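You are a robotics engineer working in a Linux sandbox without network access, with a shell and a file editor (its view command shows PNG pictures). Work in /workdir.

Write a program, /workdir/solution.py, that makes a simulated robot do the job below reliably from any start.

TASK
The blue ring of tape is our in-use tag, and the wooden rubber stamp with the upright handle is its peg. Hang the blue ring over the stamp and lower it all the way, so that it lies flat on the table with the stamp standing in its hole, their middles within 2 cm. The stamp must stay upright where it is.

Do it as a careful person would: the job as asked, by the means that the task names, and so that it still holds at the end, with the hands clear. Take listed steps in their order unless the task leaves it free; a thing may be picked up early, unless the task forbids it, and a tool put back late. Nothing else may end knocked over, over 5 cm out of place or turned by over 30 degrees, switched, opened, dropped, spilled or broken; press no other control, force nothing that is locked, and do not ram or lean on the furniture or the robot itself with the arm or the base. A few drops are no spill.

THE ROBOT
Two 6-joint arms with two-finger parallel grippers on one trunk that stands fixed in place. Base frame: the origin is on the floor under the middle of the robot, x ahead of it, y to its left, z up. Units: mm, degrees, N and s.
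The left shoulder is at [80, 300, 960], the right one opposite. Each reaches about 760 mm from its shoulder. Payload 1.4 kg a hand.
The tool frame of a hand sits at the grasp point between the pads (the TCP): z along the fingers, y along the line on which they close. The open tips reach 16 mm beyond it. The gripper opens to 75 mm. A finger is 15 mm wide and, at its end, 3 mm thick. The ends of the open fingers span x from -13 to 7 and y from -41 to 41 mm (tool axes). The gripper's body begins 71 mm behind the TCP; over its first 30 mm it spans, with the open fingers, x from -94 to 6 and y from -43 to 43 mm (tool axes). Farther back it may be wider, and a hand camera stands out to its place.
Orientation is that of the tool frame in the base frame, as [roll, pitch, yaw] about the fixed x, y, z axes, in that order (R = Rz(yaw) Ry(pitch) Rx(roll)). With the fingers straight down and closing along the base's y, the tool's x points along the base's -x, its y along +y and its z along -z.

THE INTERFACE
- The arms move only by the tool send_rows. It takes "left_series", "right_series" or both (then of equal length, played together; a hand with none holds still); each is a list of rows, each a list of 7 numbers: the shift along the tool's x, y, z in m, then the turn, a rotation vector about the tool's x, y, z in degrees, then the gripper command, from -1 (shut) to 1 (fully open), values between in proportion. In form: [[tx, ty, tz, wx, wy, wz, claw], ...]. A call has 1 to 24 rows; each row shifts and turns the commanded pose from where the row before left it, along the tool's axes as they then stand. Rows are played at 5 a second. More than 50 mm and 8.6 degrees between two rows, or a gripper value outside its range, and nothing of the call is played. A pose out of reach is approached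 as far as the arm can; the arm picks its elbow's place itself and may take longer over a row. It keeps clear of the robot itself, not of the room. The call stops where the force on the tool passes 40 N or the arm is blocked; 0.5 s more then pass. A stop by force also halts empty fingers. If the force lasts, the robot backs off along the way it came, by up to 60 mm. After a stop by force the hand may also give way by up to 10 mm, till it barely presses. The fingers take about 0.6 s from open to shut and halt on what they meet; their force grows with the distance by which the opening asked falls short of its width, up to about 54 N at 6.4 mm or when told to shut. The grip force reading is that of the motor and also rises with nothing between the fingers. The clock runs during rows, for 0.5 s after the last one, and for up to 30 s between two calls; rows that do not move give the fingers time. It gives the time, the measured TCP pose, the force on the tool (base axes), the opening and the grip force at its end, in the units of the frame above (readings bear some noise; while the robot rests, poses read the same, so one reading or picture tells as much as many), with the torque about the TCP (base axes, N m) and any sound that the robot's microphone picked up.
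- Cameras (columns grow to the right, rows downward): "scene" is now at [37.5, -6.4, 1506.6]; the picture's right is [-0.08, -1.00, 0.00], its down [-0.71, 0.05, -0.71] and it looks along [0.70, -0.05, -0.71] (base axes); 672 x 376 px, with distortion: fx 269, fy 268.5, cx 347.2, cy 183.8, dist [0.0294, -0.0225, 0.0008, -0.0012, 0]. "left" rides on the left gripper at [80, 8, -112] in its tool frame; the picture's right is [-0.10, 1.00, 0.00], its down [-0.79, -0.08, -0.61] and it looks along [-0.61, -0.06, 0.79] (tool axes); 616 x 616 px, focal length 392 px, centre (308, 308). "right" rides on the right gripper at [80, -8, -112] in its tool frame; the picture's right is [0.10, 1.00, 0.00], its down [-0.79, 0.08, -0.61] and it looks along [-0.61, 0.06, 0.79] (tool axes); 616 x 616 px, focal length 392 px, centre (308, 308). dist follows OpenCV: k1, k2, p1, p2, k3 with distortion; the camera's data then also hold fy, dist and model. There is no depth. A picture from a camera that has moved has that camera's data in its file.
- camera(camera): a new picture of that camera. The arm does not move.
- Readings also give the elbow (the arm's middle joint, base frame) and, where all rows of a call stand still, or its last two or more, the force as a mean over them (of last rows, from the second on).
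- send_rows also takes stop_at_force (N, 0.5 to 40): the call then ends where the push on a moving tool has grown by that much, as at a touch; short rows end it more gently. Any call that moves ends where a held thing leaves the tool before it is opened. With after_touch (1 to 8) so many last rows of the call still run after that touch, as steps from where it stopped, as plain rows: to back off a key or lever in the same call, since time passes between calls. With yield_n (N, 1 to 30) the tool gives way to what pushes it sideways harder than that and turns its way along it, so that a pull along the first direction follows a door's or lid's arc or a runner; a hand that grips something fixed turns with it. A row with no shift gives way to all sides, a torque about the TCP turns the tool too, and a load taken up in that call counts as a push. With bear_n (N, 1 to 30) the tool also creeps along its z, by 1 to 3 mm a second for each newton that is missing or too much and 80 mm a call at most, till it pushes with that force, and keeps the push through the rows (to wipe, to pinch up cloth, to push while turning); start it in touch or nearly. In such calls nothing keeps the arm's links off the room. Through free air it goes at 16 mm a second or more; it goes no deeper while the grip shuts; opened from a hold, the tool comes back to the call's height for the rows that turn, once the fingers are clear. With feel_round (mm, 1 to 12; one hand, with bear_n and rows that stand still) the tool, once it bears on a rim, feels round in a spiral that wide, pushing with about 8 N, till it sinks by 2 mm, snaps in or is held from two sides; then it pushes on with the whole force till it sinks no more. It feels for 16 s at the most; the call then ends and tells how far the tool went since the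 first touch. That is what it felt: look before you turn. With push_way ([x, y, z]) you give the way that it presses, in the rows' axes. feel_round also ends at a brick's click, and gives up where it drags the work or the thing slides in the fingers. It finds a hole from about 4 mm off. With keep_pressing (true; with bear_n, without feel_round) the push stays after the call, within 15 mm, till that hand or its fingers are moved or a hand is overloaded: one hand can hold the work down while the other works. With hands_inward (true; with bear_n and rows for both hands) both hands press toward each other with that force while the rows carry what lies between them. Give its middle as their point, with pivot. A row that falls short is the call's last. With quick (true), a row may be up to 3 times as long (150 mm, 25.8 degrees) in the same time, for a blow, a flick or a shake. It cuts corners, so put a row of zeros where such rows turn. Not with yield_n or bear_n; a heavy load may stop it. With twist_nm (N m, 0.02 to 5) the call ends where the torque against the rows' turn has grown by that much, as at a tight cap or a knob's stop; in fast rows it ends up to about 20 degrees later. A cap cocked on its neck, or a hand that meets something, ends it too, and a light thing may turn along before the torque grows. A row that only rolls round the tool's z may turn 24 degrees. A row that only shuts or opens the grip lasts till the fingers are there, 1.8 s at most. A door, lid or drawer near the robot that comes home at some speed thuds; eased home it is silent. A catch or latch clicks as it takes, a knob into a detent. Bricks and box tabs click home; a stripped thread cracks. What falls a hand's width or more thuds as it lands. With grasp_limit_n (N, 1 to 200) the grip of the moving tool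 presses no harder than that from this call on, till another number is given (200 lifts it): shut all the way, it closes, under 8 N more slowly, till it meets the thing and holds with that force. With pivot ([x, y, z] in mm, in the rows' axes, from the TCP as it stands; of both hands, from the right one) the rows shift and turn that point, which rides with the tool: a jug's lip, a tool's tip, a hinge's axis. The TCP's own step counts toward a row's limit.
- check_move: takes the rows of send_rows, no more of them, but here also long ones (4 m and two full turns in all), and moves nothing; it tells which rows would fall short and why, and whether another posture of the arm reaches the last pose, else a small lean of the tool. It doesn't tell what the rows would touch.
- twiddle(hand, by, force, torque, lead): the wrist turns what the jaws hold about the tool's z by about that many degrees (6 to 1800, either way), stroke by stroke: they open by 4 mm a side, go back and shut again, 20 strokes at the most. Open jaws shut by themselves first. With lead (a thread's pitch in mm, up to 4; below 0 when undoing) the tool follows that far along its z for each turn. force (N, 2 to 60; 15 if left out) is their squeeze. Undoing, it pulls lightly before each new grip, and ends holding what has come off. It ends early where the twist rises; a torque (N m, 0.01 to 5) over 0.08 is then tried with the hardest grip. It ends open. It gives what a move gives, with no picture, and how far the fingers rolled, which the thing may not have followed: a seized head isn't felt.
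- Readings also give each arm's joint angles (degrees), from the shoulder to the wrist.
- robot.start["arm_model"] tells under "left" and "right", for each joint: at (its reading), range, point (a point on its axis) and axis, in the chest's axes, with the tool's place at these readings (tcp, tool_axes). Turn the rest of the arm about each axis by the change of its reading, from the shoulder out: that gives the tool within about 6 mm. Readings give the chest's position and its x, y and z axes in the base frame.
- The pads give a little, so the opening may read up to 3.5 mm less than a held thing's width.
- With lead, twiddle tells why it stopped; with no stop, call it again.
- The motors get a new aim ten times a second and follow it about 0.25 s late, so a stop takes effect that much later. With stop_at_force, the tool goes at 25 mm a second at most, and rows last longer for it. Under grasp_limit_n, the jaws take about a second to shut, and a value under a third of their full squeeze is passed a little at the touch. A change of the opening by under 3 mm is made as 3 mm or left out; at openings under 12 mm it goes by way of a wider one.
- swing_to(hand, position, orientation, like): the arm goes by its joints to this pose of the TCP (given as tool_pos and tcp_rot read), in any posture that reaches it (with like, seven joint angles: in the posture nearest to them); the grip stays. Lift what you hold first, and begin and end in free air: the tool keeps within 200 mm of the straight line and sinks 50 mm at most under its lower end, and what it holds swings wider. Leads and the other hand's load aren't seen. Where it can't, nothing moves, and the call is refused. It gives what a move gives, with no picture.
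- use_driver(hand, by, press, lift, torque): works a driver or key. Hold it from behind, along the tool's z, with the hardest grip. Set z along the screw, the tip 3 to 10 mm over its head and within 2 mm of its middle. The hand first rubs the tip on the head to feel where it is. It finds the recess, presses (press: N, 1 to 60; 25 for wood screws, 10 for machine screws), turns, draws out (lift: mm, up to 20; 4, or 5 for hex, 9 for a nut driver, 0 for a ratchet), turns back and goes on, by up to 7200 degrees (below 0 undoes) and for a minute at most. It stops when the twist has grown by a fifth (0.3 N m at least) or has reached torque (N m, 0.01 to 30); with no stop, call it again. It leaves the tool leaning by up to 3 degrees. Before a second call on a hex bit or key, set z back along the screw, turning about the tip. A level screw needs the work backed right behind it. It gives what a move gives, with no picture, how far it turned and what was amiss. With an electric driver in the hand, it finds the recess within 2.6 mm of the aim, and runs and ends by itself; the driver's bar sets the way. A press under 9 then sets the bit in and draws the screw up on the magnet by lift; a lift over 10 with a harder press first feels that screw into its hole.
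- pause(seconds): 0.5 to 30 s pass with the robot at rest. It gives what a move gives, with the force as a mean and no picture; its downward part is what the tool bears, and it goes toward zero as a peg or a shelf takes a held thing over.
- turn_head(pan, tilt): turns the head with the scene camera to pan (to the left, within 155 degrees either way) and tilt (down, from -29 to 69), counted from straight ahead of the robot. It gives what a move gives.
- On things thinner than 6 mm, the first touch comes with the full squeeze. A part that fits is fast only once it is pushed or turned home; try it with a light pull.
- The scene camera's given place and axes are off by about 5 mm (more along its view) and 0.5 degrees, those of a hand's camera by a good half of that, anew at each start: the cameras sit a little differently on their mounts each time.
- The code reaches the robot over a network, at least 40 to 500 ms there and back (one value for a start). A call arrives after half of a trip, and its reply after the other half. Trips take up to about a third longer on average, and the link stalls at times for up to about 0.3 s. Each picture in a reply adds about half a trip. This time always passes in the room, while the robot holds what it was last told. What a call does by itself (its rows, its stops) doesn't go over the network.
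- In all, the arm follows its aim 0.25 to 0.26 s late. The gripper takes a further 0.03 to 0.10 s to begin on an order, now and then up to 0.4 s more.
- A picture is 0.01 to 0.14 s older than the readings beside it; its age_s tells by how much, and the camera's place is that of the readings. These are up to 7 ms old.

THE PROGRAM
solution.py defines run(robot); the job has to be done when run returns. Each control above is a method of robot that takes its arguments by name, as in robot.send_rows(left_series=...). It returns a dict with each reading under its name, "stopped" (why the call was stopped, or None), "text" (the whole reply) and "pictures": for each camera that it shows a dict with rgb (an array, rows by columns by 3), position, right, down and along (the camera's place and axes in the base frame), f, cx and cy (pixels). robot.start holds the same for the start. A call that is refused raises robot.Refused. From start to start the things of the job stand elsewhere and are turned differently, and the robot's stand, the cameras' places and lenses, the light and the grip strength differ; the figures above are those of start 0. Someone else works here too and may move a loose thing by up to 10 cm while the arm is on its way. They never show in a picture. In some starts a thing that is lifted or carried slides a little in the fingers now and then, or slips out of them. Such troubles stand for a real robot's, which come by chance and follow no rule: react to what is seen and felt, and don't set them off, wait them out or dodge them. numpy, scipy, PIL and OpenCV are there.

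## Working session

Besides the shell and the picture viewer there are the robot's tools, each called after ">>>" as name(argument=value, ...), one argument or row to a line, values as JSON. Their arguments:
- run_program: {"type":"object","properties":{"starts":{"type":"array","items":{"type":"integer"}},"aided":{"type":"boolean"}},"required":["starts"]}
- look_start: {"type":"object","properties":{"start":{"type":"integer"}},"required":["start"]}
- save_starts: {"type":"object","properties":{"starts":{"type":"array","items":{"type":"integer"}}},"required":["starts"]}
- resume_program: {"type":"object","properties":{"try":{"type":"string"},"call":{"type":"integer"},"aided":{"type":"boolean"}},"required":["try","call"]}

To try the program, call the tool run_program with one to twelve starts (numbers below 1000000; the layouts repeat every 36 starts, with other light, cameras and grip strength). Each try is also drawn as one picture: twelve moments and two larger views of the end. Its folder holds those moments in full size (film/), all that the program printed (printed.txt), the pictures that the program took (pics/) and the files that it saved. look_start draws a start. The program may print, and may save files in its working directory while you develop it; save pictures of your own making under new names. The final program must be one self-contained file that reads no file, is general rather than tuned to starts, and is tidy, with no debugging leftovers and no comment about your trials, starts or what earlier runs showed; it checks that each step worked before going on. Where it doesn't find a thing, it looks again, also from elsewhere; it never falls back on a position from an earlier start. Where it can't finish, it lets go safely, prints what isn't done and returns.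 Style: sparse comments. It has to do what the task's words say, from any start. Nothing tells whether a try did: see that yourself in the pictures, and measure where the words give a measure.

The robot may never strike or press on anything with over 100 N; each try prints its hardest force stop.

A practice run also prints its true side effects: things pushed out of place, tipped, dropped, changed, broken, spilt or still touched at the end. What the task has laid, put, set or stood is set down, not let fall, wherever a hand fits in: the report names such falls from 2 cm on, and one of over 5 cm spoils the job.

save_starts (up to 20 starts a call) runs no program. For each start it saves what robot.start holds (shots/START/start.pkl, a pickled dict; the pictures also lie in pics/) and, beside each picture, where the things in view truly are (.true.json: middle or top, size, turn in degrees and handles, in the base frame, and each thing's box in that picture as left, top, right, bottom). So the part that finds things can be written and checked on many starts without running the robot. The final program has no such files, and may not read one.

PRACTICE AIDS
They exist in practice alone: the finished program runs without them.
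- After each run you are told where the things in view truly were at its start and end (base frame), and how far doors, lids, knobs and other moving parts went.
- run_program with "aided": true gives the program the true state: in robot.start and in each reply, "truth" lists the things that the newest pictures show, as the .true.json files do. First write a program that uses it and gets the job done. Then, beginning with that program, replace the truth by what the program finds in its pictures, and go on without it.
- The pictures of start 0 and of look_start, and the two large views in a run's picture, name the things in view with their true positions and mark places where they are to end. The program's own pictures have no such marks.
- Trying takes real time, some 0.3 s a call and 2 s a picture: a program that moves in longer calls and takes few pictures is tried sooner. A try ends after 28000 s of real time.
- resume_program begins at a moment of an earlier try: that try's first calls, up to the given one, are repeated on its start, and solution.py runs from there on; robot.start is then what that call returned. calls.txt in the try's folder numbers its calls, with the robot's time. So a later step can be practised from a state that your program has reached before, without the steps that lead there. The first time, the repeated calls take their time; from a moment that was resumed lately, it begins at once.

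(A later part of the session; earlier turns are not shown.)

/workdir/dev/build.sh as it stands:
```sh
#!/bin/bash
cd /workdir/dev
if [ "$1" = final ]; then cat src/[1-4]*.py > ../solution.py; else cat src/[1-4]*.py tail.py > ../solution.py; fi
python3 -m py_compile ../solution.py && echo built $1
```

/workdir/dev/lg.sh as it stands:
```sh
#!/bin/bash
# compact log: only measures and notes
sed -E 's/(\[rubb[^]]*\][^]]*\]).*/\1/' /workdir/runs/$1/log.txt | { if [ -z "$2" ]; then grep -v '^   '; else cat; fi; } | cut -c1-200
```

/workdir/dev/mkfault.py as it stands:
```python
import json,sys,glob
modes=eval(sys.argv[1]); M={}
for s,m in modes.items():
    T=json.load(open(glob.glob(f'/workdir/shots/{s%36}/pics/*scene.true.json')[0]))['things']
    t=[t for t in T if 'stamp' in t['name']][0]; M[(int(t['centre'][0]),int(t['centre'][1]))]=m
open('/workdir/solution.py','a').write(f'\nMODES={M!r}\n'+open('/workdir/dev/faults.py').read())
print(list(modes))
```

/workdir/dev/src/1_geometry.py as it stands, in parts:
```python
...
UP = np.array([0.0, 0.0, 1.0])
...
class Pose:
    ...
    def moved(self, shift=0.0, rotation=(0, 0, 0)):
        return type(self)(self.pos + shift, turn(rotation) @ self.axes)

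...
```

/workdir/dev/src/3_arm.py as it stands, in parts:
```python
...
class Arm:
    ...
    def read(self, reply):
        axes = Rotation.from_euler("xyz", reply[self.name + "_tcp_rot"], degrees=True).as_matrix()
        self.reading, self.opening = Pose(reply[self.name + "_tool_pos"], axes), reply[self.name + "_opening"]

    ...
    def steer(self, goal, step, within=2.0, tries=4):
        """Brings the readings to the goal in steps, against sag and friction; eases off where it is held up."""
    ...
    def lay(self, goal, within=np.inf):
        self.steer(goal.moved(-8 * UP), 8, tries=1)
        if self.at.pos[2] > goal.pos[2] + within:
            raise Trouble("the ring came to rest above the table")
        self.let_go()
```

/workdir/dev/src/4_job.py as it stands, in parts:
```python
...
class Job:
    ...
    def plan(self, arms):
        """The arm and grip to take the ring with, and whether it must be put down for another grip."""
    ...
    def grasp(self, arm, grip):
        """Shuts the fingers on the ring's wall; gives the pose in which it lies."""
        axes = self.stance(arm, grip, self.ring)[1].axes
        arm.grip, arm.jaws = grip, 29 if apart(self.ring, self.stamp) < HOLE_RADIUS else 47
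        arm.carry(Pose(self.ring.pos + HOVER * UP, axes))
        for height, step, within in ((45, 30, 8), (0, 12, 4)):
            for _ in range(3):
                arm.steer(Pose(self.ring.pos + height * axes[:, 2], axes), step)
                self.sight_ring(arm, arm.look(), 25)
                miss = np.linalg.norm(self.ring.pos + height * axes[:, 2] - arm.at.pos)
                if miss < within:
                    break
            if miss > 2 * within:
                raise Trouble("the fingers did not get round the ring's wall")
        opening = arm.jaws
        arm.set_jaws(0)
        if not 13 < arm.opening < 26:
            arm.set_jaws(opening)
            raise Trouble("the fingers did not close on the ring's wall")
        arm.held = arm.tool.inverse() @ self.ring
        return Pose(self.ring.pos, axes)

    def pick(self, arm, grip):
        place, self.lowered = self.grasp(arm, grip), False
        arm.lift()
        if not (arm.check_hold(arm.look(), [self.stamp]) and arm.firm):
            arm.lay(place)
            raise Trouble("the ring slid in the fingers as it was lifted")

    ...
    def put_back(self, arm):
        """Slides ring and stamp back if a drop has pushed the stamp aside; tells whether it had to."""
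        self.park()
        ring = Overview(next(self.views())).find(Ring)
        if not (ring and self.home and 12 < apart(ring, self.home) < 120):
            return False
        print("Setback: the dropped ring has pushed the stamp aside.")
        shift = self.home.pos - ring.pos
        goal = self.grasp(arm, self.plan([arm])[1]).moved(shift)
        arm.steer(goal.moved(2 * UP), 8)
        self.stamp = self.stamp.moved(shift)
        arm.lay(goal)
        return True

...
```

>>> run_program(
  starts=[312,313,314,315,316,317,318,319,320,321,322,323],
  aided=true,
)

```text
start 312: the program ran to its end; ended at 143 s after 92 calls; force stops 0; side effects: none; picture: runs/027_start312/film.png
truly, at the start (base frame, mm): masking tape middle [579.0, -148.0, 912.0], turned -44.0 degrees; work table top [820.0, 300.0, 900.0], turned -90.0 degrees; rubber stamp middle [543.0, 44.0, 939.0], turned -90.0 degrees; masking tape middle [600.0, 210.0, 912.0], turned -90.0 degrees
truly, at the end (base frame, mm): masking tape middle [545.0, 45.0, 912.0], turned -2.0 degrees; work table top [820.0, 300.0, 900.0], turned -90.0 degrees; rubber stamp middle [543.0, 44.0, 939.0], turned -90.0 degrees
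mode ('home', 0, 0) (543, 44)
36 Setback: the blue ring is no longer where it was seen.
143 Done: the blue ring lies flat round the stamp.

start 313: the program ran to its end; ended at 237 s after 157 calls; force stops 0; side effects: none; picture: runs/027_start313/film.png
truly, at the start (base frame, mm): masking tape middle [594.0, -118.0, 912.0], turned -116.0 degrees; work table top [870.0, 250.0, 900.0], turned -90.0 degrees; rubber stamp middle [630.0, 0.0, 939.0], turned -90.0 degrees; masking tape middle [650.0, 160.0, 912.0], turned -90.0 degrees
truly, at the end (base frame, mm): masking tape middle [633.0, 23.0, 912.0], turned -89.0 degrees; work table top [870.0, 250.0, 900.0], turned -90.0 degrees; rubber stamp middle [634.0, 26.0, 939.0], turned -79.0 degrees
mode ('home', 0, 30) (630, 0)
92 Setback: the dropped ring has pushed the stamp aside.
168 Setback: the dropped ring has pushed the stamp aside.
237 Done: the blue ring lies flat round the stamp.

start 314: the program ran to its end; ended at 230 s after 134 calls; force stops 0; side effects: none; picture: runs/027_start314/film.png
truly, at the start (base frame, mm): masking tape middle [563.0, -155.0, 912.0], turned -167.0 degrees; work table top [770.0, 350.0, 900.0], turned -90.0 degrees; rubber stamp middle [410.0, 153.0, 939.0], turned -90.0 degrees; masking tape middle [550.0, 260.0, 912.0], turned -90.0 degrees
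truly, at the end (base frame, mm): masking tape middle [407.0, 121.0, 912.0], turned -130.0 degrees; work table top [770.0, 350.0, 900.0], turned -90.0 degrees; rubber stamp middle [401.0, 120.0, 939.0], turned -96.0 degrees
mode ('home', 0, -30) (410, 153)
42 Setback: the blue ring is no longer where it was seen.
145 Setback: the dropped ring has pushed the stamp aside.
229 Done: the blue ring lies flat round the stamp.

start 315: the program ran to its end; ended at 206 s after 148 calls; force stops 0; side effects: none; picture: runs/027_start315/film.png
truly, at the start (base frame, mm): masking tape middle [574.0, -182.0, 912.0], turned -164.0 degrees; work table top [820.0, 300.0, 900.0], turned -90.0 degrees; rubber stamp middle [544.0, 35.0, 939.0], turned -90.0 degrees; masking tape middle [600.0, 210.0, 912.0], turned -90.0 degrees
truly, at the end (base frame, mm): masking tape middle [578.0, 38.0, 912.0], turned -88.0 degrees; work table top [820.0, 300.0, 900.0], turned -90.0 degrees; rubber stamp middle [575.0, 41.0, 939.0], turned -87.0 degrees
mode ('home', 30, 0) (544, 35)
32 Setback: the blue ring is no longer where it was seen.
66 Setback: the ring slipped out of the fingers.
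144 Setback: the dropped ring has pushed the stamp aside.
206 Done: the blue ring lies flat round the stamp.

start 316: the program ran to its end; ended at 220 s after 130 calls; force stops 0; side effects: none; picture: runs/027_start316/film.png
truly, at the start (base frame, mm): masking tape middle [540.0, -189.0, 912.0], turned -136.0 degrees; work table top [820.0, 300.0, 900.0], turned -90.0 degrees; rubber stamp middle [583.0, 17.0, 939.0], turned -90.0 degrees; masking tape middle [600.0, 210.0, 912.0], turned -90.0 degrees
truly, at the end (base frame, mm): masking tape middle [546.0, 11.0, 912.0], turned -80.0 degrees; work table top [820.0, 300.0, 900.0], turned -90.0 degrees; rubber stamp middle [554.0, 11.0, 939.0], turned -86.0 degrees
mode ('home', -30, 0) (583, 17)
35 Setback: the blue ring is no longer where it was seen.
142 Setback: the dropped ring has pushed the stamp aside.
219 Done: the blue ring lies flat round the stamp.

start 317: the program ran to its end; ended at 322 s after 220 calls; force stops 0; side effects: none; picture: runs/027_start317/film.png
truly, at the start (base frame, mm): masking tape middle [564.0, -215.0, 912.0], turned -98.0 degrees; work table top [820.0, 300.0, 900.0], turned -90.0 degrees; rubber stamp middle [456.0, 115.0, 939.0], turned -90.0 degrees; masking tape middle [600.0, 210.0, 912.0], turned -90.0 degrees
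truly, at the end (base frame, mm): masking tape middle [472.0, 129.0, 912.0], turned -69.0 degrees; work table top [820.0, 300.0, 900.0], turned -90.0 degrees; rubber stamp middle [472.0, 131.0, 939.0], turned -89.0 degrees
mode ('home', 20, 20) (456, 115)
42 Setback: the ring slipped out of the fingers.
120 Setback: the dropped ring has pushed the stamp aside.
189 Setback: the dropped ring has pushed the stamp aside.
258 Setback: the dropped ring has pushed the stamp aside.
322 Done: the blue ring lies flat round the stamp.

start 318: the program ran to its end; ended at 147 s after 115 calls; force stops 0; side effects: none; picture: runs/027_start318/film.png
truly, at the start (base frame, mm): masking tape middle [482.0, -18.0, 912.0], turned -4.0 degrees; work table top [820.0, 350.0, 900.0], turned -90.0 degrees; rubber stamp middle [560.0, 96.0, 939.0], turned -90.0 degrees; masking tape middle [600.0, 260.0, 912.0], turned -90.0 degrees
truly, at the end (base frame, mm): masking tape middle [531.0, 118.0, 912.0], turned -33.0 degrees; work table top [820.0, 350.0, 900.0], turned -90.0 degrees; rubber stamp middle [539.0, 116.0, 939.0], turned -100.0 degrees
mode ('home', -20, 20) (560, 96)
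85 Setback: the dropped ring has pushed the stamp aside.
147 Done: the blue ring lies flat round the stamp.

start 319: the program ran to its end; ended at 262 s after 196 calls; force stops 0; side effects: none; picture: runs/027_start319/film.png
truly, at the start (base frame, mm): masking tape middle [535.0, -191.0, 912.0], turned 133.0 degrees; work table top [820.0, 300.0, 900.0], turned -90.0 degrees; rubber stamp middle [556.0, 49.0, 939.0], turned -90.0 degrees; masking tape middle [600.0, 210.0, 912.0], turned -90.0 degrees
truly, at the end (base frame, mm): masking tape middle [579.0, 26.0, 912.0], turned 143.0 degrees; work table top [820.0, 300.0, 900.0], turned -90.0 degrees; rubber stamp middle [579.0, 30.0, 939.0], turned -95.0 degrees
mode ('home', 20, -20) (556, 49)
45 Setback: the ring slipped out of the fingers.
93 Setback: the ring cannot be hung as it now sits in the fingers.
196 Setback: the dropped ring has pushed the stamp aside.
262 Done: the blue ring lies flat round the stamp.

start 320: the program ran to its end; ended at 140 s after 110 calls; force stops 0; side effects: none; picture: runs/027_start320/film.png
truly, at the start (base frame, mm): masking tape middle [577.0, -60.0, 912.0], turned 3.0 degrees; work table top [870.0, 350.0, 900.0], turned -90.0 degrees; rubber stamp middle [640.0, 132.0, 939.0], turned -90.0 degrees; masking tape middle [650.0, 260.0, 912.0], turned -90.0 degrees
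truly, at the end (base frame, mm): masking tape middle [598.0, 104.0, 912.0], turned 5.0 degrees; work table top [870.0, 350.0, 900.0], turned -90.0 degrees; rubber stamp middle [606.0, 106.0, 939.0], turned -80.0 degrees
mode ('home', -35, -35) (640, 132)
78 Setback: the dropped ring has pushed the stamp aside.
140 Done: the blue ring lies flat round the stamp.

start 321: the program ran to its end; ended at 187 s after 133 calls; force stops 0; side effects: none; picture: runs/027_start321/film.png
truly, at the start (base frame, mm): masking tape middle [479.0, -74.0, 912.0], turned 39.0 degrees; work table top [820.0, 300.0, 900.0], turned -90.0 degrees; rubber stamp middle [556.0, 48.0, 939.0], turned -90.0 degrees; masking tape middle [600.0, 210.0, 912.0], turned -90.0 degrees
truly, at the end (base frame, mm): masking tape middle [553.0, 102.0, 912.0], turned 36.0 degrees; work table top [820.0, 300.0, 900.0], turned -90.0 degrees; rubber stamp middle [554.0, 98.0, 939.0], turned -88.0 degrees
mode ('home', 0, 55) (556, 48)
34 Setback: the blue ring is no longer where it was seen.
123 Setback: the dropped ring has pushed the stamp aside.
187 Done: the blue ring lies flat round the stamp.

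start 322: the program ran to its end; ended at 146 s after 116 calls; force stops 0; side effects: none; picture: runs/027_start322/film.png
truly, at the start (base frame, mm): masking tape middle [426.0, -100.0, 912.0], turned 168.0 degrees; work table top [770.0, 300.0, 900.0], turned -90.0 degrees; rubber stamp middle [471.0, 23.0, 939.0], turned -90.0 degrees; masking tape middle [550.0, 210.0, 912.0], turned -90.0 degrees
truly, at the end (base frame, mm): masking tape middle [515.0, 23.0, 912.0], turned 158.0 degrees; work table top [770.0, 300.0, 900.0], turned -90.0 degrees; rubber stamp middle [510.0, 22.0, 939.0], turned -86.0 degrees
mode ('home', 45, 0) (471, 23)
85 Setback: the dropped ring has pushed the stamp aside.
146 Done: the blue ring lies flat round the stamp.

start 323: the program ran to its end; ended at 140 s after 107 calls; force stops 0; side effects: none; picture: runs/027_start323/film.png
truly, at the start (base frame, mm): masking tape middle [511.0, -81.0, 912.0], turned 111.0 degrees; work table top [820.0, 300.0, 900.0], turned -90.0 degrees; rubber stamp middle [584.0, 38.0, 939.0], turned -90.0 degrees; masking tape middle [600.0, 210.0, 912.0], turned -90.0 degrees
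truly, at the end (base frame, mm): masking tape middle [584.0, 38.0, 912.0], turned 111.0 degrees; work table top [820.0, 300.0, 900.0], turned -90.0 degrees; rubber stamp middle [584.0, 38.0, 939.0], turned -90.0 degrees
mode ('home', 0, 0) (584, 38)
34 Setback: the blue ring is no longer where it was seen.
140 Done: the blue ring lies flat round the stamp.
```

```bash
cd /workdir/dev; ./lg.sh 027_start317 | grep -E 'survey \[|Setback|put_back|examine done' | cut -c1-150;  ./lg.sh 027_start313 | grep -E 'survey \[|Setback|put_back|examine done' | cut -c1-150; ./lg.sh 027_start317 all | sed -n '/>> put_back/,/<< put_back/p' | cut -c1-170 | sed -n '8,30p'; grep -ho ' o1[0-9.]* g[0-9.]*' ../runs/027_start3*/log.txt | awk '{print $2}' | sort | uniq -c | sort -rn | head -3; for s in 312 315 317 319 318 320; do echo -n "$s "; grep -o ' o1[0-9.]* g[0-9.]*' ../runs/027_start$s/log.txt | head -2 | tr '\n' ' '; echo; done
```

```text
<< survey [ 572.5 -217.3  900. ] [461.7 114.3 900. ] -80 [mask [564.0, -215.0, 912.0] t0] [rubb [456.0, 115.0, 939.0] t0 y-90.0]
<< examine done False apart 341.4 dz -3.6
Setback: the ring slipped out of the fingers.
<< survey [ 565.4 -214.3  900. ] [461.7 114.3 900. ] -80 [mask [556.0, -211.0, 912.0] t0] [rubb [456.0, 115.0, 939.0] t0 y-90.0]
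<< examine done False apart 333.8 dz -3.4
<< examine done True apart 0.7 dz -0.9
>> put_back 110.0
Setback: the dropped ring has pushed the stamp aside.
<< put_back True
<< survey [471.  124.9 900. ] [473.7 125.7 900. ] -90 [mask [467.0, 126.0, 912.0] t0] [rubb [468.0, 127.0, 939.0] t0 y-80.0]
<< examine done True apart 0.7 dz 0.0
>> put_back 178.3
Setback: the dropped ring has pushed the stamp aside.
<< put_back True
<< survey [470. 120. 900.] [472.1 131.2 900. ] -81 [mask [466.0, 122.0, 912.0] t0] [rubb [469.0, 123.0, 939.0] t0 y-91.0]
<< examine done True apart 3.2 dz -1.1
>> put_back 247.8
Setback: the dropped ring has pushed the stamp aside.
<< put_back True
<< survey [476.9 127.4 900. ] [474.9 130.5 900. ] -91 [mask [472.0, 129.0, 912.0] t0] [rubb [472.0, 131.0, 939.0] t0 y-89.0]
<< examine done True apart 3.0 dz -3.6
>> put_back 312.1
<< put_back False
<< survey [ 582.7 -126.7  900. ] [619.6  -9.4 900. ] -80 [mask [594.0, -118.0, 912.0] t0] [rubb [630.0, 0.0, 939.0] t0 y-90.0]
<< examine done False apart 122.9 dz -1.0
<< examine done True apart 0.8 dz -0.1
>> put_back 81.8
Setback: the dropped ring has pushed the stamp aside.
<< put_back True
<< survey [607.7  13.  900. ] [630.7  32.5 900. ] -88 [mask [621.0, 22.0, 912.0] t0] [rubb [628.0, 21.0, 939.0] t0 y-87.0]
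<< examine done True apart 8.9 dz 0.5
>> put_back 157.7
Setback: the dropped ring has pushed the stamp aside.
<< put_back True
<< survey [619.5  12.7 900. ] [647.7  33.5 900. ] -85 [mask [633.0, 23.0, 912.0] t0] [rubb [634.0, 26.0, 939.0] t0 y-79.0]
<< examine done True apart 5.0 dz -0.2
>> put_back 226.8
<< put_back False
    131.7 r n2 at [452.3 103.8 964.1] h66 t0.8 bias [2.9 0.6 4.9] [ 0.8 -1.1  0.2] sl61 e[32.9, 0.0, 68.8, 36.0] o29.4 g0.1 F [6.7, 7.5, 2.8] 
    132.5 r n1 at [453.9 105.2 948. ] h66 t0.7 bias [ 2.2 -0.5  3.3] [ 0.5 -0.5  0.1] sl72 e[32.1, 0.0, 74.7, 29.6] o29.4 g0.1 F [5.8, 6.5, 2.1] 
 M23 blue ring  [453.4 105.1 904.4] d[0.2 1.  3.1] tilt [-0.1 -0.1] h71 q0.91/254 0.0s [mask [456.0, 114.0, 912.0] t0] [rubb [456.0, 115.0, 939.0] t0 y-90.0]
    133.5 r n1 at [454.  104.9 937.9] h66 t0.6 bias [ 2.  -0.3  2.4] [ 0.3 -0.3  0.1] sl77 e[32.1, 0.0, 76.9, 27.2] o29.4 g0.2 F [-0.4, -0.9, -1.2] 
    134.5 r n2 at [454.2 105.4 931.9] h66 t0.9 bias [ 1.3 -0.5 -3.4] [-0.1  0.1  0.1] sl81 e[32.2, 0.0, 78.5, 25.3] o29.4 g0.0 F [0.4, 1.0, 2.4] 
    135.5 r n2 at [453.4 106.2 922.7] h66 t0.9 bias [  1.3  -1.7 -10.8] [-0.6  0.7 -0.1] sl85 e[32.4, 0.0, 80.2, 23.3] o29.4 g0.1 F [-0.5, 0.0, 1.4] 
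    136.5 r n2 at [453.6 106.7 908.7] h66 t0.6 bias [  1.   -3.4 -15.1] [-1.1  1.2 -0.3] sl89 e[33.4, 0.0, 81.7, 21.1] o29.4 g0.1 F [-3.0, -3.0, 1.9] 
    137.2 r n1 at [454.7 106.  906. ] h66 t0.6 bias [ -0.5  -4.4 -16.8] [-1.6  1.5 -0.3] sl89 e[33.5, 0.0, 82.0, 20.6] o29.4 g0.7 F [1.9, 2.0, 2.2] 
 M24 blue ring  [452.5 105.2 903. ] d[-0.8  0.2 -1.4] tilt [0.2 0.1] h71 q0.92/224 0.0s [mask [456.0, 114.0, 912.0] t0] [rubb [456.0, 115.0, 939.0] t0 y-90.0]
    139.0 r n4 at [455.  106.5 905.6] h66 t0.9 bias [ -0.7  -4.8 -16.3] [-1.8  1.4 -0.4] sl89 e[33.6, 0.0, 82.0, 20.5] o18.6 g53.3 F [-2.7, -2.2, 1.8] 
    139.9 r n1 at [456.8 110.9 905. ] h66 t0.5 bias [  1.9  -4.2 -15.8] [-1.7  1.2 -0.4] sl82 e[35.0, 0.0, 79.7, 21.8] o18.6 g52.8 F [-7.6, -8.1, 0.5] 
    140.9 r n2 at [463.5 116.9 905.3] h66 t0.5 bias [  2.3  -4.7 -15.8] [-1.8  1.  -0.3] sl74 e[37.2, 0.0, 76.2, 23.1] o18.6 g52.7 F [-6.8, -7.1, -1.1] 
    141.6 r n1 at [467.6 121.2 905.6] h66 t0.6 bias [  2.9  -4.5 -16.2] [-2.1  1.1 -0.5] sl67 e[38.5, 0.0, 73.9, 24.0] o18.6 g52.6 F [-5.3, -5.6, 0.4] 
    142.4 r n1 at [474.7 127.9 905.8] h66 t0.4 bias [  0.9  -6.  -16.9] [-2.5  1.2 -0.4] sl58 e[41.2, 0.0, 69.3, 26.2] o18.6 g53.5 F [-5.2, -5.6, 0.9] 
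    143.2 r n1 at [473.7 128.8 906.2] h66 t0.1 bias [ -0.2  -8.5 -18. ] [-2.6  1.2 -0.7] sl59 e[41.4, 0.0, 68.7, 26.8] o18.6 g52.5 F [-0.9, -0.7, 1.0] 
    144.0 r n1 at [474.4 128.7 905.9] h66 t0.2 bias [ -1.9 -10.9 -18.9] [-2.7  1.4 -0.8] sl61 e[41.4, 0.0, 68.9, 26.5] o18.6 g52.8 F [-1.3, -0.2, 2.1] 
    144.8 r n1 at [474.6 128.4 906.1] h66 t0.7 bias [ -3.9 -13.  -19.9] [-3.2  1.8 -1. ] sl63 e[40.9, 0.0, 69.8, 25.6] o18.6 g53.5 F [4.1, 4.3, 3.6] 
    145.6 r n1 at [474.2 127.9 905.9] h66 t0.7 bias [ -5.5 -14.5 -20.7] [-3.7  2.4 -0.9] sl63 e[40.7, 0.0, 70.3, 25.2] o18.6 g52.6 F [-2.0, -3.0, 0.5] 
    146.3 r n1 at [474.9 127.6 906. ] h66 t0.9 bias [ -7.  -15.  -26.3] [-4.1  2.7 -0.7] sl64 e[40.6, 0.0, 70.6, 24.9] o18.6 g53.4 F [4.1, 4.3, 4.3] 
    147.3 r n2 at [474.8 127.8 905.7] h66 t1.0 bias [ -9.1 -16.4 -36.9] [-4.8  3.4 -0.6] sl66 e[40.5, 0.0, 71.0, 24.5] o18.6 g53.6 F [5.8, 6.0, 6.6] 
    148.1 r n1 at [473.3 127.1 905.5] h66 t0.6 bias [ -7.6 -15.7 -25.3] [-4.5  3.2 -0.6] sl62 e[40.5, 0.0, 70.7, 25.2] o18.6 g52.9 F [-6.3, -5.4, -1.0] 
>> let_go 148.1
    149.5 r n4 at [469.5 122.1 900.3] h66 t1.1 bias [ -3.8 -10.7 -20.1] [-3.1  2.1 -0.5] sl62 e[40.7, 0.0, 70.5, 26.9] o26.5 g0.2 F [-1.8, -2.7, 1.7] 
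     18 g56.9
     17 g57.1
     17 g56.8
312  o18.2 g51.5  o18.2 g51.7 
315  o17.4 g52.8  o17.4 g52.9 
317  o18.9 g53.1  o18.9 g53.0 
319  o18.9 g60.4  o18.9 g60.2 
318  o19.2 g50.1  o19.2 g50.1 
320  o18.7 g56.9  o18.7 g57.0 
```

```bash
cd /workdir/dev; python3 - <<'E'
p='src/4_job.py'; s=open(p).read()
s=s.replace('''        shift = self.home.pos - ring.pos
        goal = self.grasp(arm, self.plan([arm])[1]).moved(shift)
        arm.steer(goal.moved(2 * UP), 8)
        self.stamp = self.stamp.moved(shift)
        arm.lay(goal)
''','''        self.grasp(arm, self.plan([arm])[1])
        goal, self.stamp = (thing.moved(self.home.pos - ring.pos) for thing in (arm.at, self.stamp))
        arm.steer(goal.moved(5 * UP), 8, within=3)
        arm.lay(goal)
''')
s=s.replace('''        """Shuts the fingers on the ring's wall; gives the pose in which it lies."""
''','')
s=s.replace('''        return Pose(self.ring.pos, axes)

    def pick(self, arm, grip):
        place, self.lowered = self.grasp(arm, grip), False
''','''
    def pick(self, arm, grip):
        self.grasp(arm, grip)
        place, self.lowered = arm.at, False
''')
open(p,'w').write(s)
E
./build.sh; python3 mkfault.py "{313:('home',0,30),317:('home',20,20),316:('home',-30,0),320:('home',-35,-35),324:('carry',45),325:('carry',35),326:('carry',30),327:('carry',30),328:('carry',25),329:('carry',25),330:('drop',70,10,5),331:('drop',106,-10,12)}"
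```

```text
built
[313, 317, 316, 320, 324, 325, 326, 327, 328, 329, 330, 331]
```

>>> run_program(
  starts=[313,316,317,320,324,325,326,327,328,329,330,331],
  aided=true,
)

```text
start 313: the program ran to its end; ended at 164 s after 107 calls; force stops 0; side effects: none; picture: runs/028_start313/film.png
truly, at the start (base frame, mm): masking tape middle [594.0, -118.0, 912.0], turned -116.0 degrees; work table top [870.0, 250.0, 900.0], turned -90.0 degrees; rubber stamp middle [630.0, 0.0, 939.0], turned -90.0 degrees; masking tape middle [650.0, 160.0, 912.0], turned -90.0 degrees
truly, at the end (base frame, mm): masking tape middle [627.0, 21.0, 912.0], turned -86.0 degrees; work table top [870.0, 250.0, 900.0], turned -90.0 degrees; rubber stamp middle [632.0, 23.0, 939.0], turned -86.0 degrees
mode ('home', 0, 30) (630, 0)
91 Setback: the dropped ring has pushed the stamp aside.
163 Done: the blue ring lies flat round the stamp.

start 316: the program ran to its end; ended at 185 s after 111 calls; force stops 0; side effects: none; picture: runs/028_start316/film.png
truly, at the start (base frame, mm): masking tape middle [540.0, -189.0, 912.0], turned -136.0 degrees; work table top [820.0, 300.0, 900.0], turned -90.0 degrees; rubber stamp middle [583.0, 17.0, 939.0], turned -90.0 degrees; masking tape middle [600.0, 210.0, 912.0], turned -90.0 degrees
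truly, at the end (base frame, mm): masking tape middle [554.0, 18.0, 912.0], turned -98.0 degrees; work table top [820.0, 300.0, 900.0], turned -90.0 degrees; rubber stamp middle [555.0, 14.0, 939.0], turned -92.0 degrees
mode ('home', -30, 0) (583, 17)
105 Setback: the dropped ring has pushed the stamp aside.
184 Done: the blue ring lies flat round the stamp.

start 317: the program ran to its end; ended at 318 s after 224 calls; force stops 0; side effects: none; picture: runs/028_start317/film.png
truly, at the start (base frame, mm): masking tape middle [564.0, -215.0, 912.0], turned -98.0 degrees; work table top [820.0, 300.0, 900.0], turned -90.0 degrees; rubber stamp middle [456.0, 115.0, 939.0], turned -90.0 degrees; masking tape middle [600.0, 210.0, 912.0], turned -90.0 degrees
truly, at the end (base frame, mm): masking tape middle [472.0, 132.0, 912.0], turned -39.0 degrees; work table top [820.0, 300.0, 900.0], turned -90.0 degrees; rubber stamp middle [470.0, 134.0, 939.0], turned -94.0 degrees
mode ('home', 20, 20) (456, 115)
42 Setback: the ring slipped out of the fingers.
86 Setback: the ring cannot be hung as it now sits in the fingers.
186 Setback: the dropped ring has pushed the stamp aside.
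211 Setback: the fingers did not get round the ring's wall.
249 Setback: the dropped ring has pushed the stamp aside.
318 Done: the blue ring lies flat round the stamp.

start 320: the program ran to its end; ended at 140 s after 111 calls; force stops 0; side effects: none; picture: runs/028_start320/film.png
truly, at the start (base frame, mm): masking tape middle [577.0, -60.0, 912.0], turned 3.0 degrees; work table top [870.0, 350.0, 900.0], turned -90.0 degrees; rubber stamp middle [640.0, 132.0, 939.0], turned -90.0 degrees; masking tape middle [650.0, 260.0, 912.0], turned -90.0 degrees
truly, at the end (base frame, mm): masking tape middle [598.0, 104.0, 912.0], turned 3.0 degrees; work table top [870.0, 350.0, 900.0], turned -90.0 degrees; rubber stamp middle [604.0, 106.0, 939.0], turned -81.0 degrees
mode ('home', -35, -35) (640, 132)
79 Setback: the dropped ring has pushed the stamp aside.
140 Done: the blue ring lies flat round the stamp.

start 324: the program ran to its end; ended at 626 s after 254 calls; force stops 0; side effects: blue tape tipped; blue tape was dropped, not set down; picture: runs/028_start324/film.png
truly, at the start (base frame, mm): masking tape middle [572.0, -164.0, 912.0], turned 85.0 degrees; work table top [820.0, 350.0, 900.0], turned -90.0 degrees; rubber stamp middle [576.0, -1.0, 939.0], turned -90.0 degrees; masking tape middle [600.0, 260.0, 912.0], turned -90.0 degrees
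truly, at the end (base frame, mm): masking tape middle [591.0, -58.0, 947.0], turned 85.0 degrees; work table top [820.0, 350.0, 900.0], turned -90.0 degrees; rubber stamp middle [576.0, -1.0, 939.0], turned -90.0 degrees
mode ('carry', 45) (576, -1)
33 Setback: the blue ring is no longer where it was seen.
slip [('mask', [591.0, -58.0, 947.0], 44, 85.0), ('rubb', [576.0, -1.0, 939.0], 0, -90.0)]
80 Setback: the ring slipped out of the fingers.
133 Setback: the blue ring is no longer where it was seen.
186 Setback: the blue ring is no longer where it was seen.
240 Setback: the blue ring is no longer where it was seen.
260 Setback: the blue ring is no longer where it was seen.
280 Setback: the blue ring is no longer where it was seen.
300 Setback: the blue ring is no longer where it was seen.
320 Setback: the blue ring is no longer where it was seen.
340 Setback: the blue ring is no longer where it was seen.
360 Setback: the blue ring is no longer where it was seen.
379 Setback: the blue ring is no longer where it was seen.
399 Setback: the blue ring is no longer where it was seen.
419 Setback: the blue ring is no longer where it was seen.
439 Setback: the blue ring is no longer where it was seen.
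459 Setback: the blue ring is no longer where it was seen.
479 Setback: the blue ring is no longer where it was seen.
498 Setback: the blue ring is no longer where it was seen.
518 Setback: the blue ring is no longer where it was seen.
538 Setback: the blue ring is no longer where it was seen.
557 Setback: the blue ring is no longer where it was seen.
578 Setback: the blue ring is no longer where it was seen.
597 Setback: the blue ring is no longer where it was seen.
617 Setback: the blue ring is no longer where it was seen.
625 Not done: the blue ring does not lie flat round the stamp in its place.

start 325: the program ran to its end; ended at 1230 s after 547 calls; force stops 0; side effects: blue tape tipped; picture: runs/028_start325/film.png
truly, at the start (base frame, mm): masking tape middle [518.0, -222.0, 912.0], turned -20.0 degrees; work table top [770.0, 250.0, 900.0], turned -90.0 degrees; rubber stamp middle [458.0, -18.0, 939.0], turned -90.0 degrees; masking tape middle [550.0, 160.0, 912.0], turned -90.0 degrees
truly, at the end (base frame, mm): masking tape middle [476.0, -55.0, 952.0], turned 11.0 degrees; work table top [770.0, 250.0, 900.0], turned -90.0 degrees; rubber stamp middle [458.0, -18.0, 939.0], turned -90.0 degrees
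mode ('carry', 35) (458, -18)
35 Setback: the blue ring is no longer where it was seen.
slip [('mask', [476.0, -55.0, 952.0], 56, 11.0), ('rubb', [458.0, -18.0, 939.0], 0, -90.0)]
78 Setback: the ring slipped out of the fingers.
143 Setback: the blue ring is no longer where it was seen.
211 Setback: the blue ring is no longer where it was seen.
279 Setback: the blue ring is no longer where it was seen.
338 Setback: the stamp was not found.
389 Setback: the stamp was not found.
441 Setback: the stamp was not found.
491 Setback: the stamp was not found.
542 Setback: the stamp was not found.
593 Setback: the stamp was not found.
643 Setback: the stamp was not found.
691 Setback: the blue ring was not found.
738 Setback: the blue ring was not found.
788 Setback: the stamp was not found.
838 Setback: the stamp was not found.
887 Setback: the stamp was not found.
938 Setback: the stamp was not found.
988 Setback: the stamp was not found.
1035 Setback: the blue ring was not found.
1085 Setback: the stamp was not found.
1135 Setback: the stamp was not found.
1183 Setback: the blue ring was not found.
1230 Setback: the blue ring was not found.
1230 Not done: the blue ring does not lie flat round the stamp in its place.

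start 326: the program ran to its end; ended at 153 s after 100 calls; force stops 0; side effects: none; picture: runs/028_start326/film.png
truly, at the start (base frame, mm): masking tape middle [510.0, -158.0, 912.0], turned 75.0 degrees; work table top [770.0, 350.0, 900.0], turned -90.0 degrees; rubber stamp middle [422.0, 22.0, 939.0], turned -90.0 degrees; masking tape middle [550.0, 260.0, 912.0], turned -90.0 degrees
truly, at the end (base frame, mm): masking tape middle [419.0, 20.0, 912.0], turned 158.0 degrees; work table top [770.0, 350.0, 900.0], turned -90.0 degrees; rubber stamp middle [416.0, 19.0, 939.0], turned -85.0 degrees
mode ('carry', 30) (422, 22)
slip [('mask', [418.0, 20.0, 912.0], 0, 155.0), ('rubb', [418.0, 23.0, 939.0], 0, -87.0)]
60 Setback: the ring slipped out of the fingers.
152 Done: the blue ring lies flat round the stamp.

start 327: the program ran to its end; ended at 204 s after 133 calls; force stops 0; side effects: blue tape tipped; picture: runs/028_start327/film.png
truly, at the start (base frame, mm): masking tape middle [489.0, -107.0, 912.0], turned -93.0 degrees; work table top [820.0, 250.0, 900.0], turned -90.0 degrees; rubber stamp middle [469.0, 95.0, 939.0], turned -90.0 degrees; masking tape middle [600.0, 160.0, 912.0], turned -90.0 degrees
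truly, at the end (base frame, mm): 
mode ('carry', 30) (469, 95)
61 Setback: the ring slid in the fingers as it was lifted.
slip [('mask', [463.0, -46.0, 912.0], 180, 41.0), ('rubb', [469.0, 95.0, 939.0], 0, -90.0)]
111 Setback: the ring slipped out of the fingers.
204 Done: the blue ring lies flat round the stamp.

start 328: the program ran to its end; ended at 1012 s after 568 calls; force stops 1, the hardest at 40 N; side effects: blue tape on the floor; stamp was pushed out of place; blue tape was dropped, not set down; picture: runs/028_start328/film.png
truly, at the start (base frame, mm): masking tape middle [605.0, -122.0, 912.0], turned 62.0 degrees; work table top [820.0, 300.0, 900.0], turned -90.0 degrees; rubber stamp middle [466.0, 27.0, 939.0], turned -90.0 degrees; masking tape middle [600.0, 210.0, 912.0], turned -90.0 degrees
truly, at the end (base frame, mm): masking tape middle [239.0, -573.0, 12.0], turned 31.0 degrees; rubber stamp middle [424.0, 89.0, 939.0], turned -86.0 degrees
mode ('carry', 25) (466, 27)
46 Setback: the ring slipped out of the fingers.
slip [('mask', [455.0, 27.0, 925.0], 13, 116.0), ('rubb', [425.0, 86.0, 939.0], 0, -87.0)]
99 Setback: the ring slipped out of the fingers.
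141 Setback: stopped in row 1 (right hand): the force on the tool passed its limit at 40 N (the readings are from after the stop); the commanded pose is now the measured one.
192 Setback: the blue ring was not found.
233 Setback: the blue ring was not found.
273 Setback: the blue ring was not found.
314 Setback: the blue ring was not found.
355 Setback: the blue ring was not found.
396 Setback: the blue ring was not found.
438 Setback: the blue ring was not found.
479 Setback: the blue ring was not found.
520 Setback: the blue ring was not found.
561 Setback: the blue ring was not found.
603 Setback: the blue ring was not found.
644 Setback: the blue ring was not found.
685 Setback: the blue ring was not found.
726 Setback: the blue ring was not found.
766 Setback: the blue ring was not found.
807 Setback: the blue ring was not found.
848 Setback: the blue ring was not found.
889 Setback: the blue ring was not found.
930 Setback: the blue ring was not found.
971 Setback: the blue ring was not found.
1012 Setback: the blue ring was not found.
1012 Not done: the blue ring does not lie flat round the stamp in its place.

start 329: the program ran to its end; ended at 185 s after 116 calls; force stops 0; side effects: blue tape tipped; picture: runs/028_start329/film.png
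truly, at the start (base frame, mm): masking tape middle [543.0, -193.0, 912.0], turned -27.0 degrees; work table top [820.0, 300.0, 900.0], turned -90.0 degrees; rubber stamp middle [539.0, -46.0, 939.0], turned -90.0 degrees; masking tape middle [600.0, 210.0, 912.0], turned -90.0 degrees
truly, at the end (base frame, mm): masking tape middle [540.0, -46.0, 912.0], turned -4.0 degrees; work table top [820.0, 300.0, 900.0], turned -90.0 degrees; rubber stamp middle [539.0, -46.0, 939.0], turned -90.0 degrees
mode ('carry', 25) (539, -46)
35 Setback: the blue ring is no longer where it was seen.
slip [('mask', [502.0, -185.0, 912.0], 180, -55.0), ('rubb', [539.0, -46.0, 939.0], 0, -90.0)]
89 Setback: the ring slipped out of the fingers.
184 Done: the blue ring lies flat round the stamp.

start 330: the program ran to its end; ended at 397 s after 293 calls; force stops 0; side effects: none; picture: runs/028_start330/film.png
truly, at the start (base frame, mm): masking tape middle [649.0, -82.0, 912.0], turned 113.0 degrees; work table top [970.0, 350.0, 900.0], turned -90.0 degrees; rubber stamp middle [616.0, 70.0, 939.0], turned -90.0 degrees; masking tape middle [750.0, 260.0, 912.0], turned -90.0 degrees
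truly, at the end (base frame, mm): masking tape middle [638.0, 66.0, 912.0], turned 136.0 degrees; work table top [970.0, 350.0, 900.0], turned -90.0 degrees; rubber stamp middle [639.0, 69.0, 939.0], turned -120.0 degrees
mode ('drop', 70, 10, 5) (616, 70)
60 Setback: the ring came to rest above the table.
202 Setback: injected drop.
245 Setback: the fingers did not get round the ring's wall.
304 Setback: the ring slid in the fingers as it was lifted.
397 Done: the blue ring lies flat round the stamp.

start 331: the program ran to its end; ended at 161 s after 117 calls; force stops 0; side effects: none; picture: runs/028_start331/film.png
truly, at the start (base frame, mm): masking tape middle [601.0, -73.0, 912.0], turned -10.0 degrees; work table top [820.0, 300.0, 900.0], turned -90.0 degrees; rubber stamp middle [611.0, 49.0, 939.0], turned -90.0 degrees; masking tape middle [600.0, 210.0, 912.0], turned -90.0 degrees
truly, at the end (base frame, mm): masking tape middle [619.0, 50.0, 912.0], turned -7.0 degrees; work table top [820.0, 300.0, 900.0], turned -90.0 degrees; rubber stamp middle [619.0, 49.0, 939.0], turned -81.0 degrees
mode ('drop', 106, -10, 12) (611, 49)
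56 Setback: injected drop.
160 Done: the blue ring lies flat round the stamp.
```

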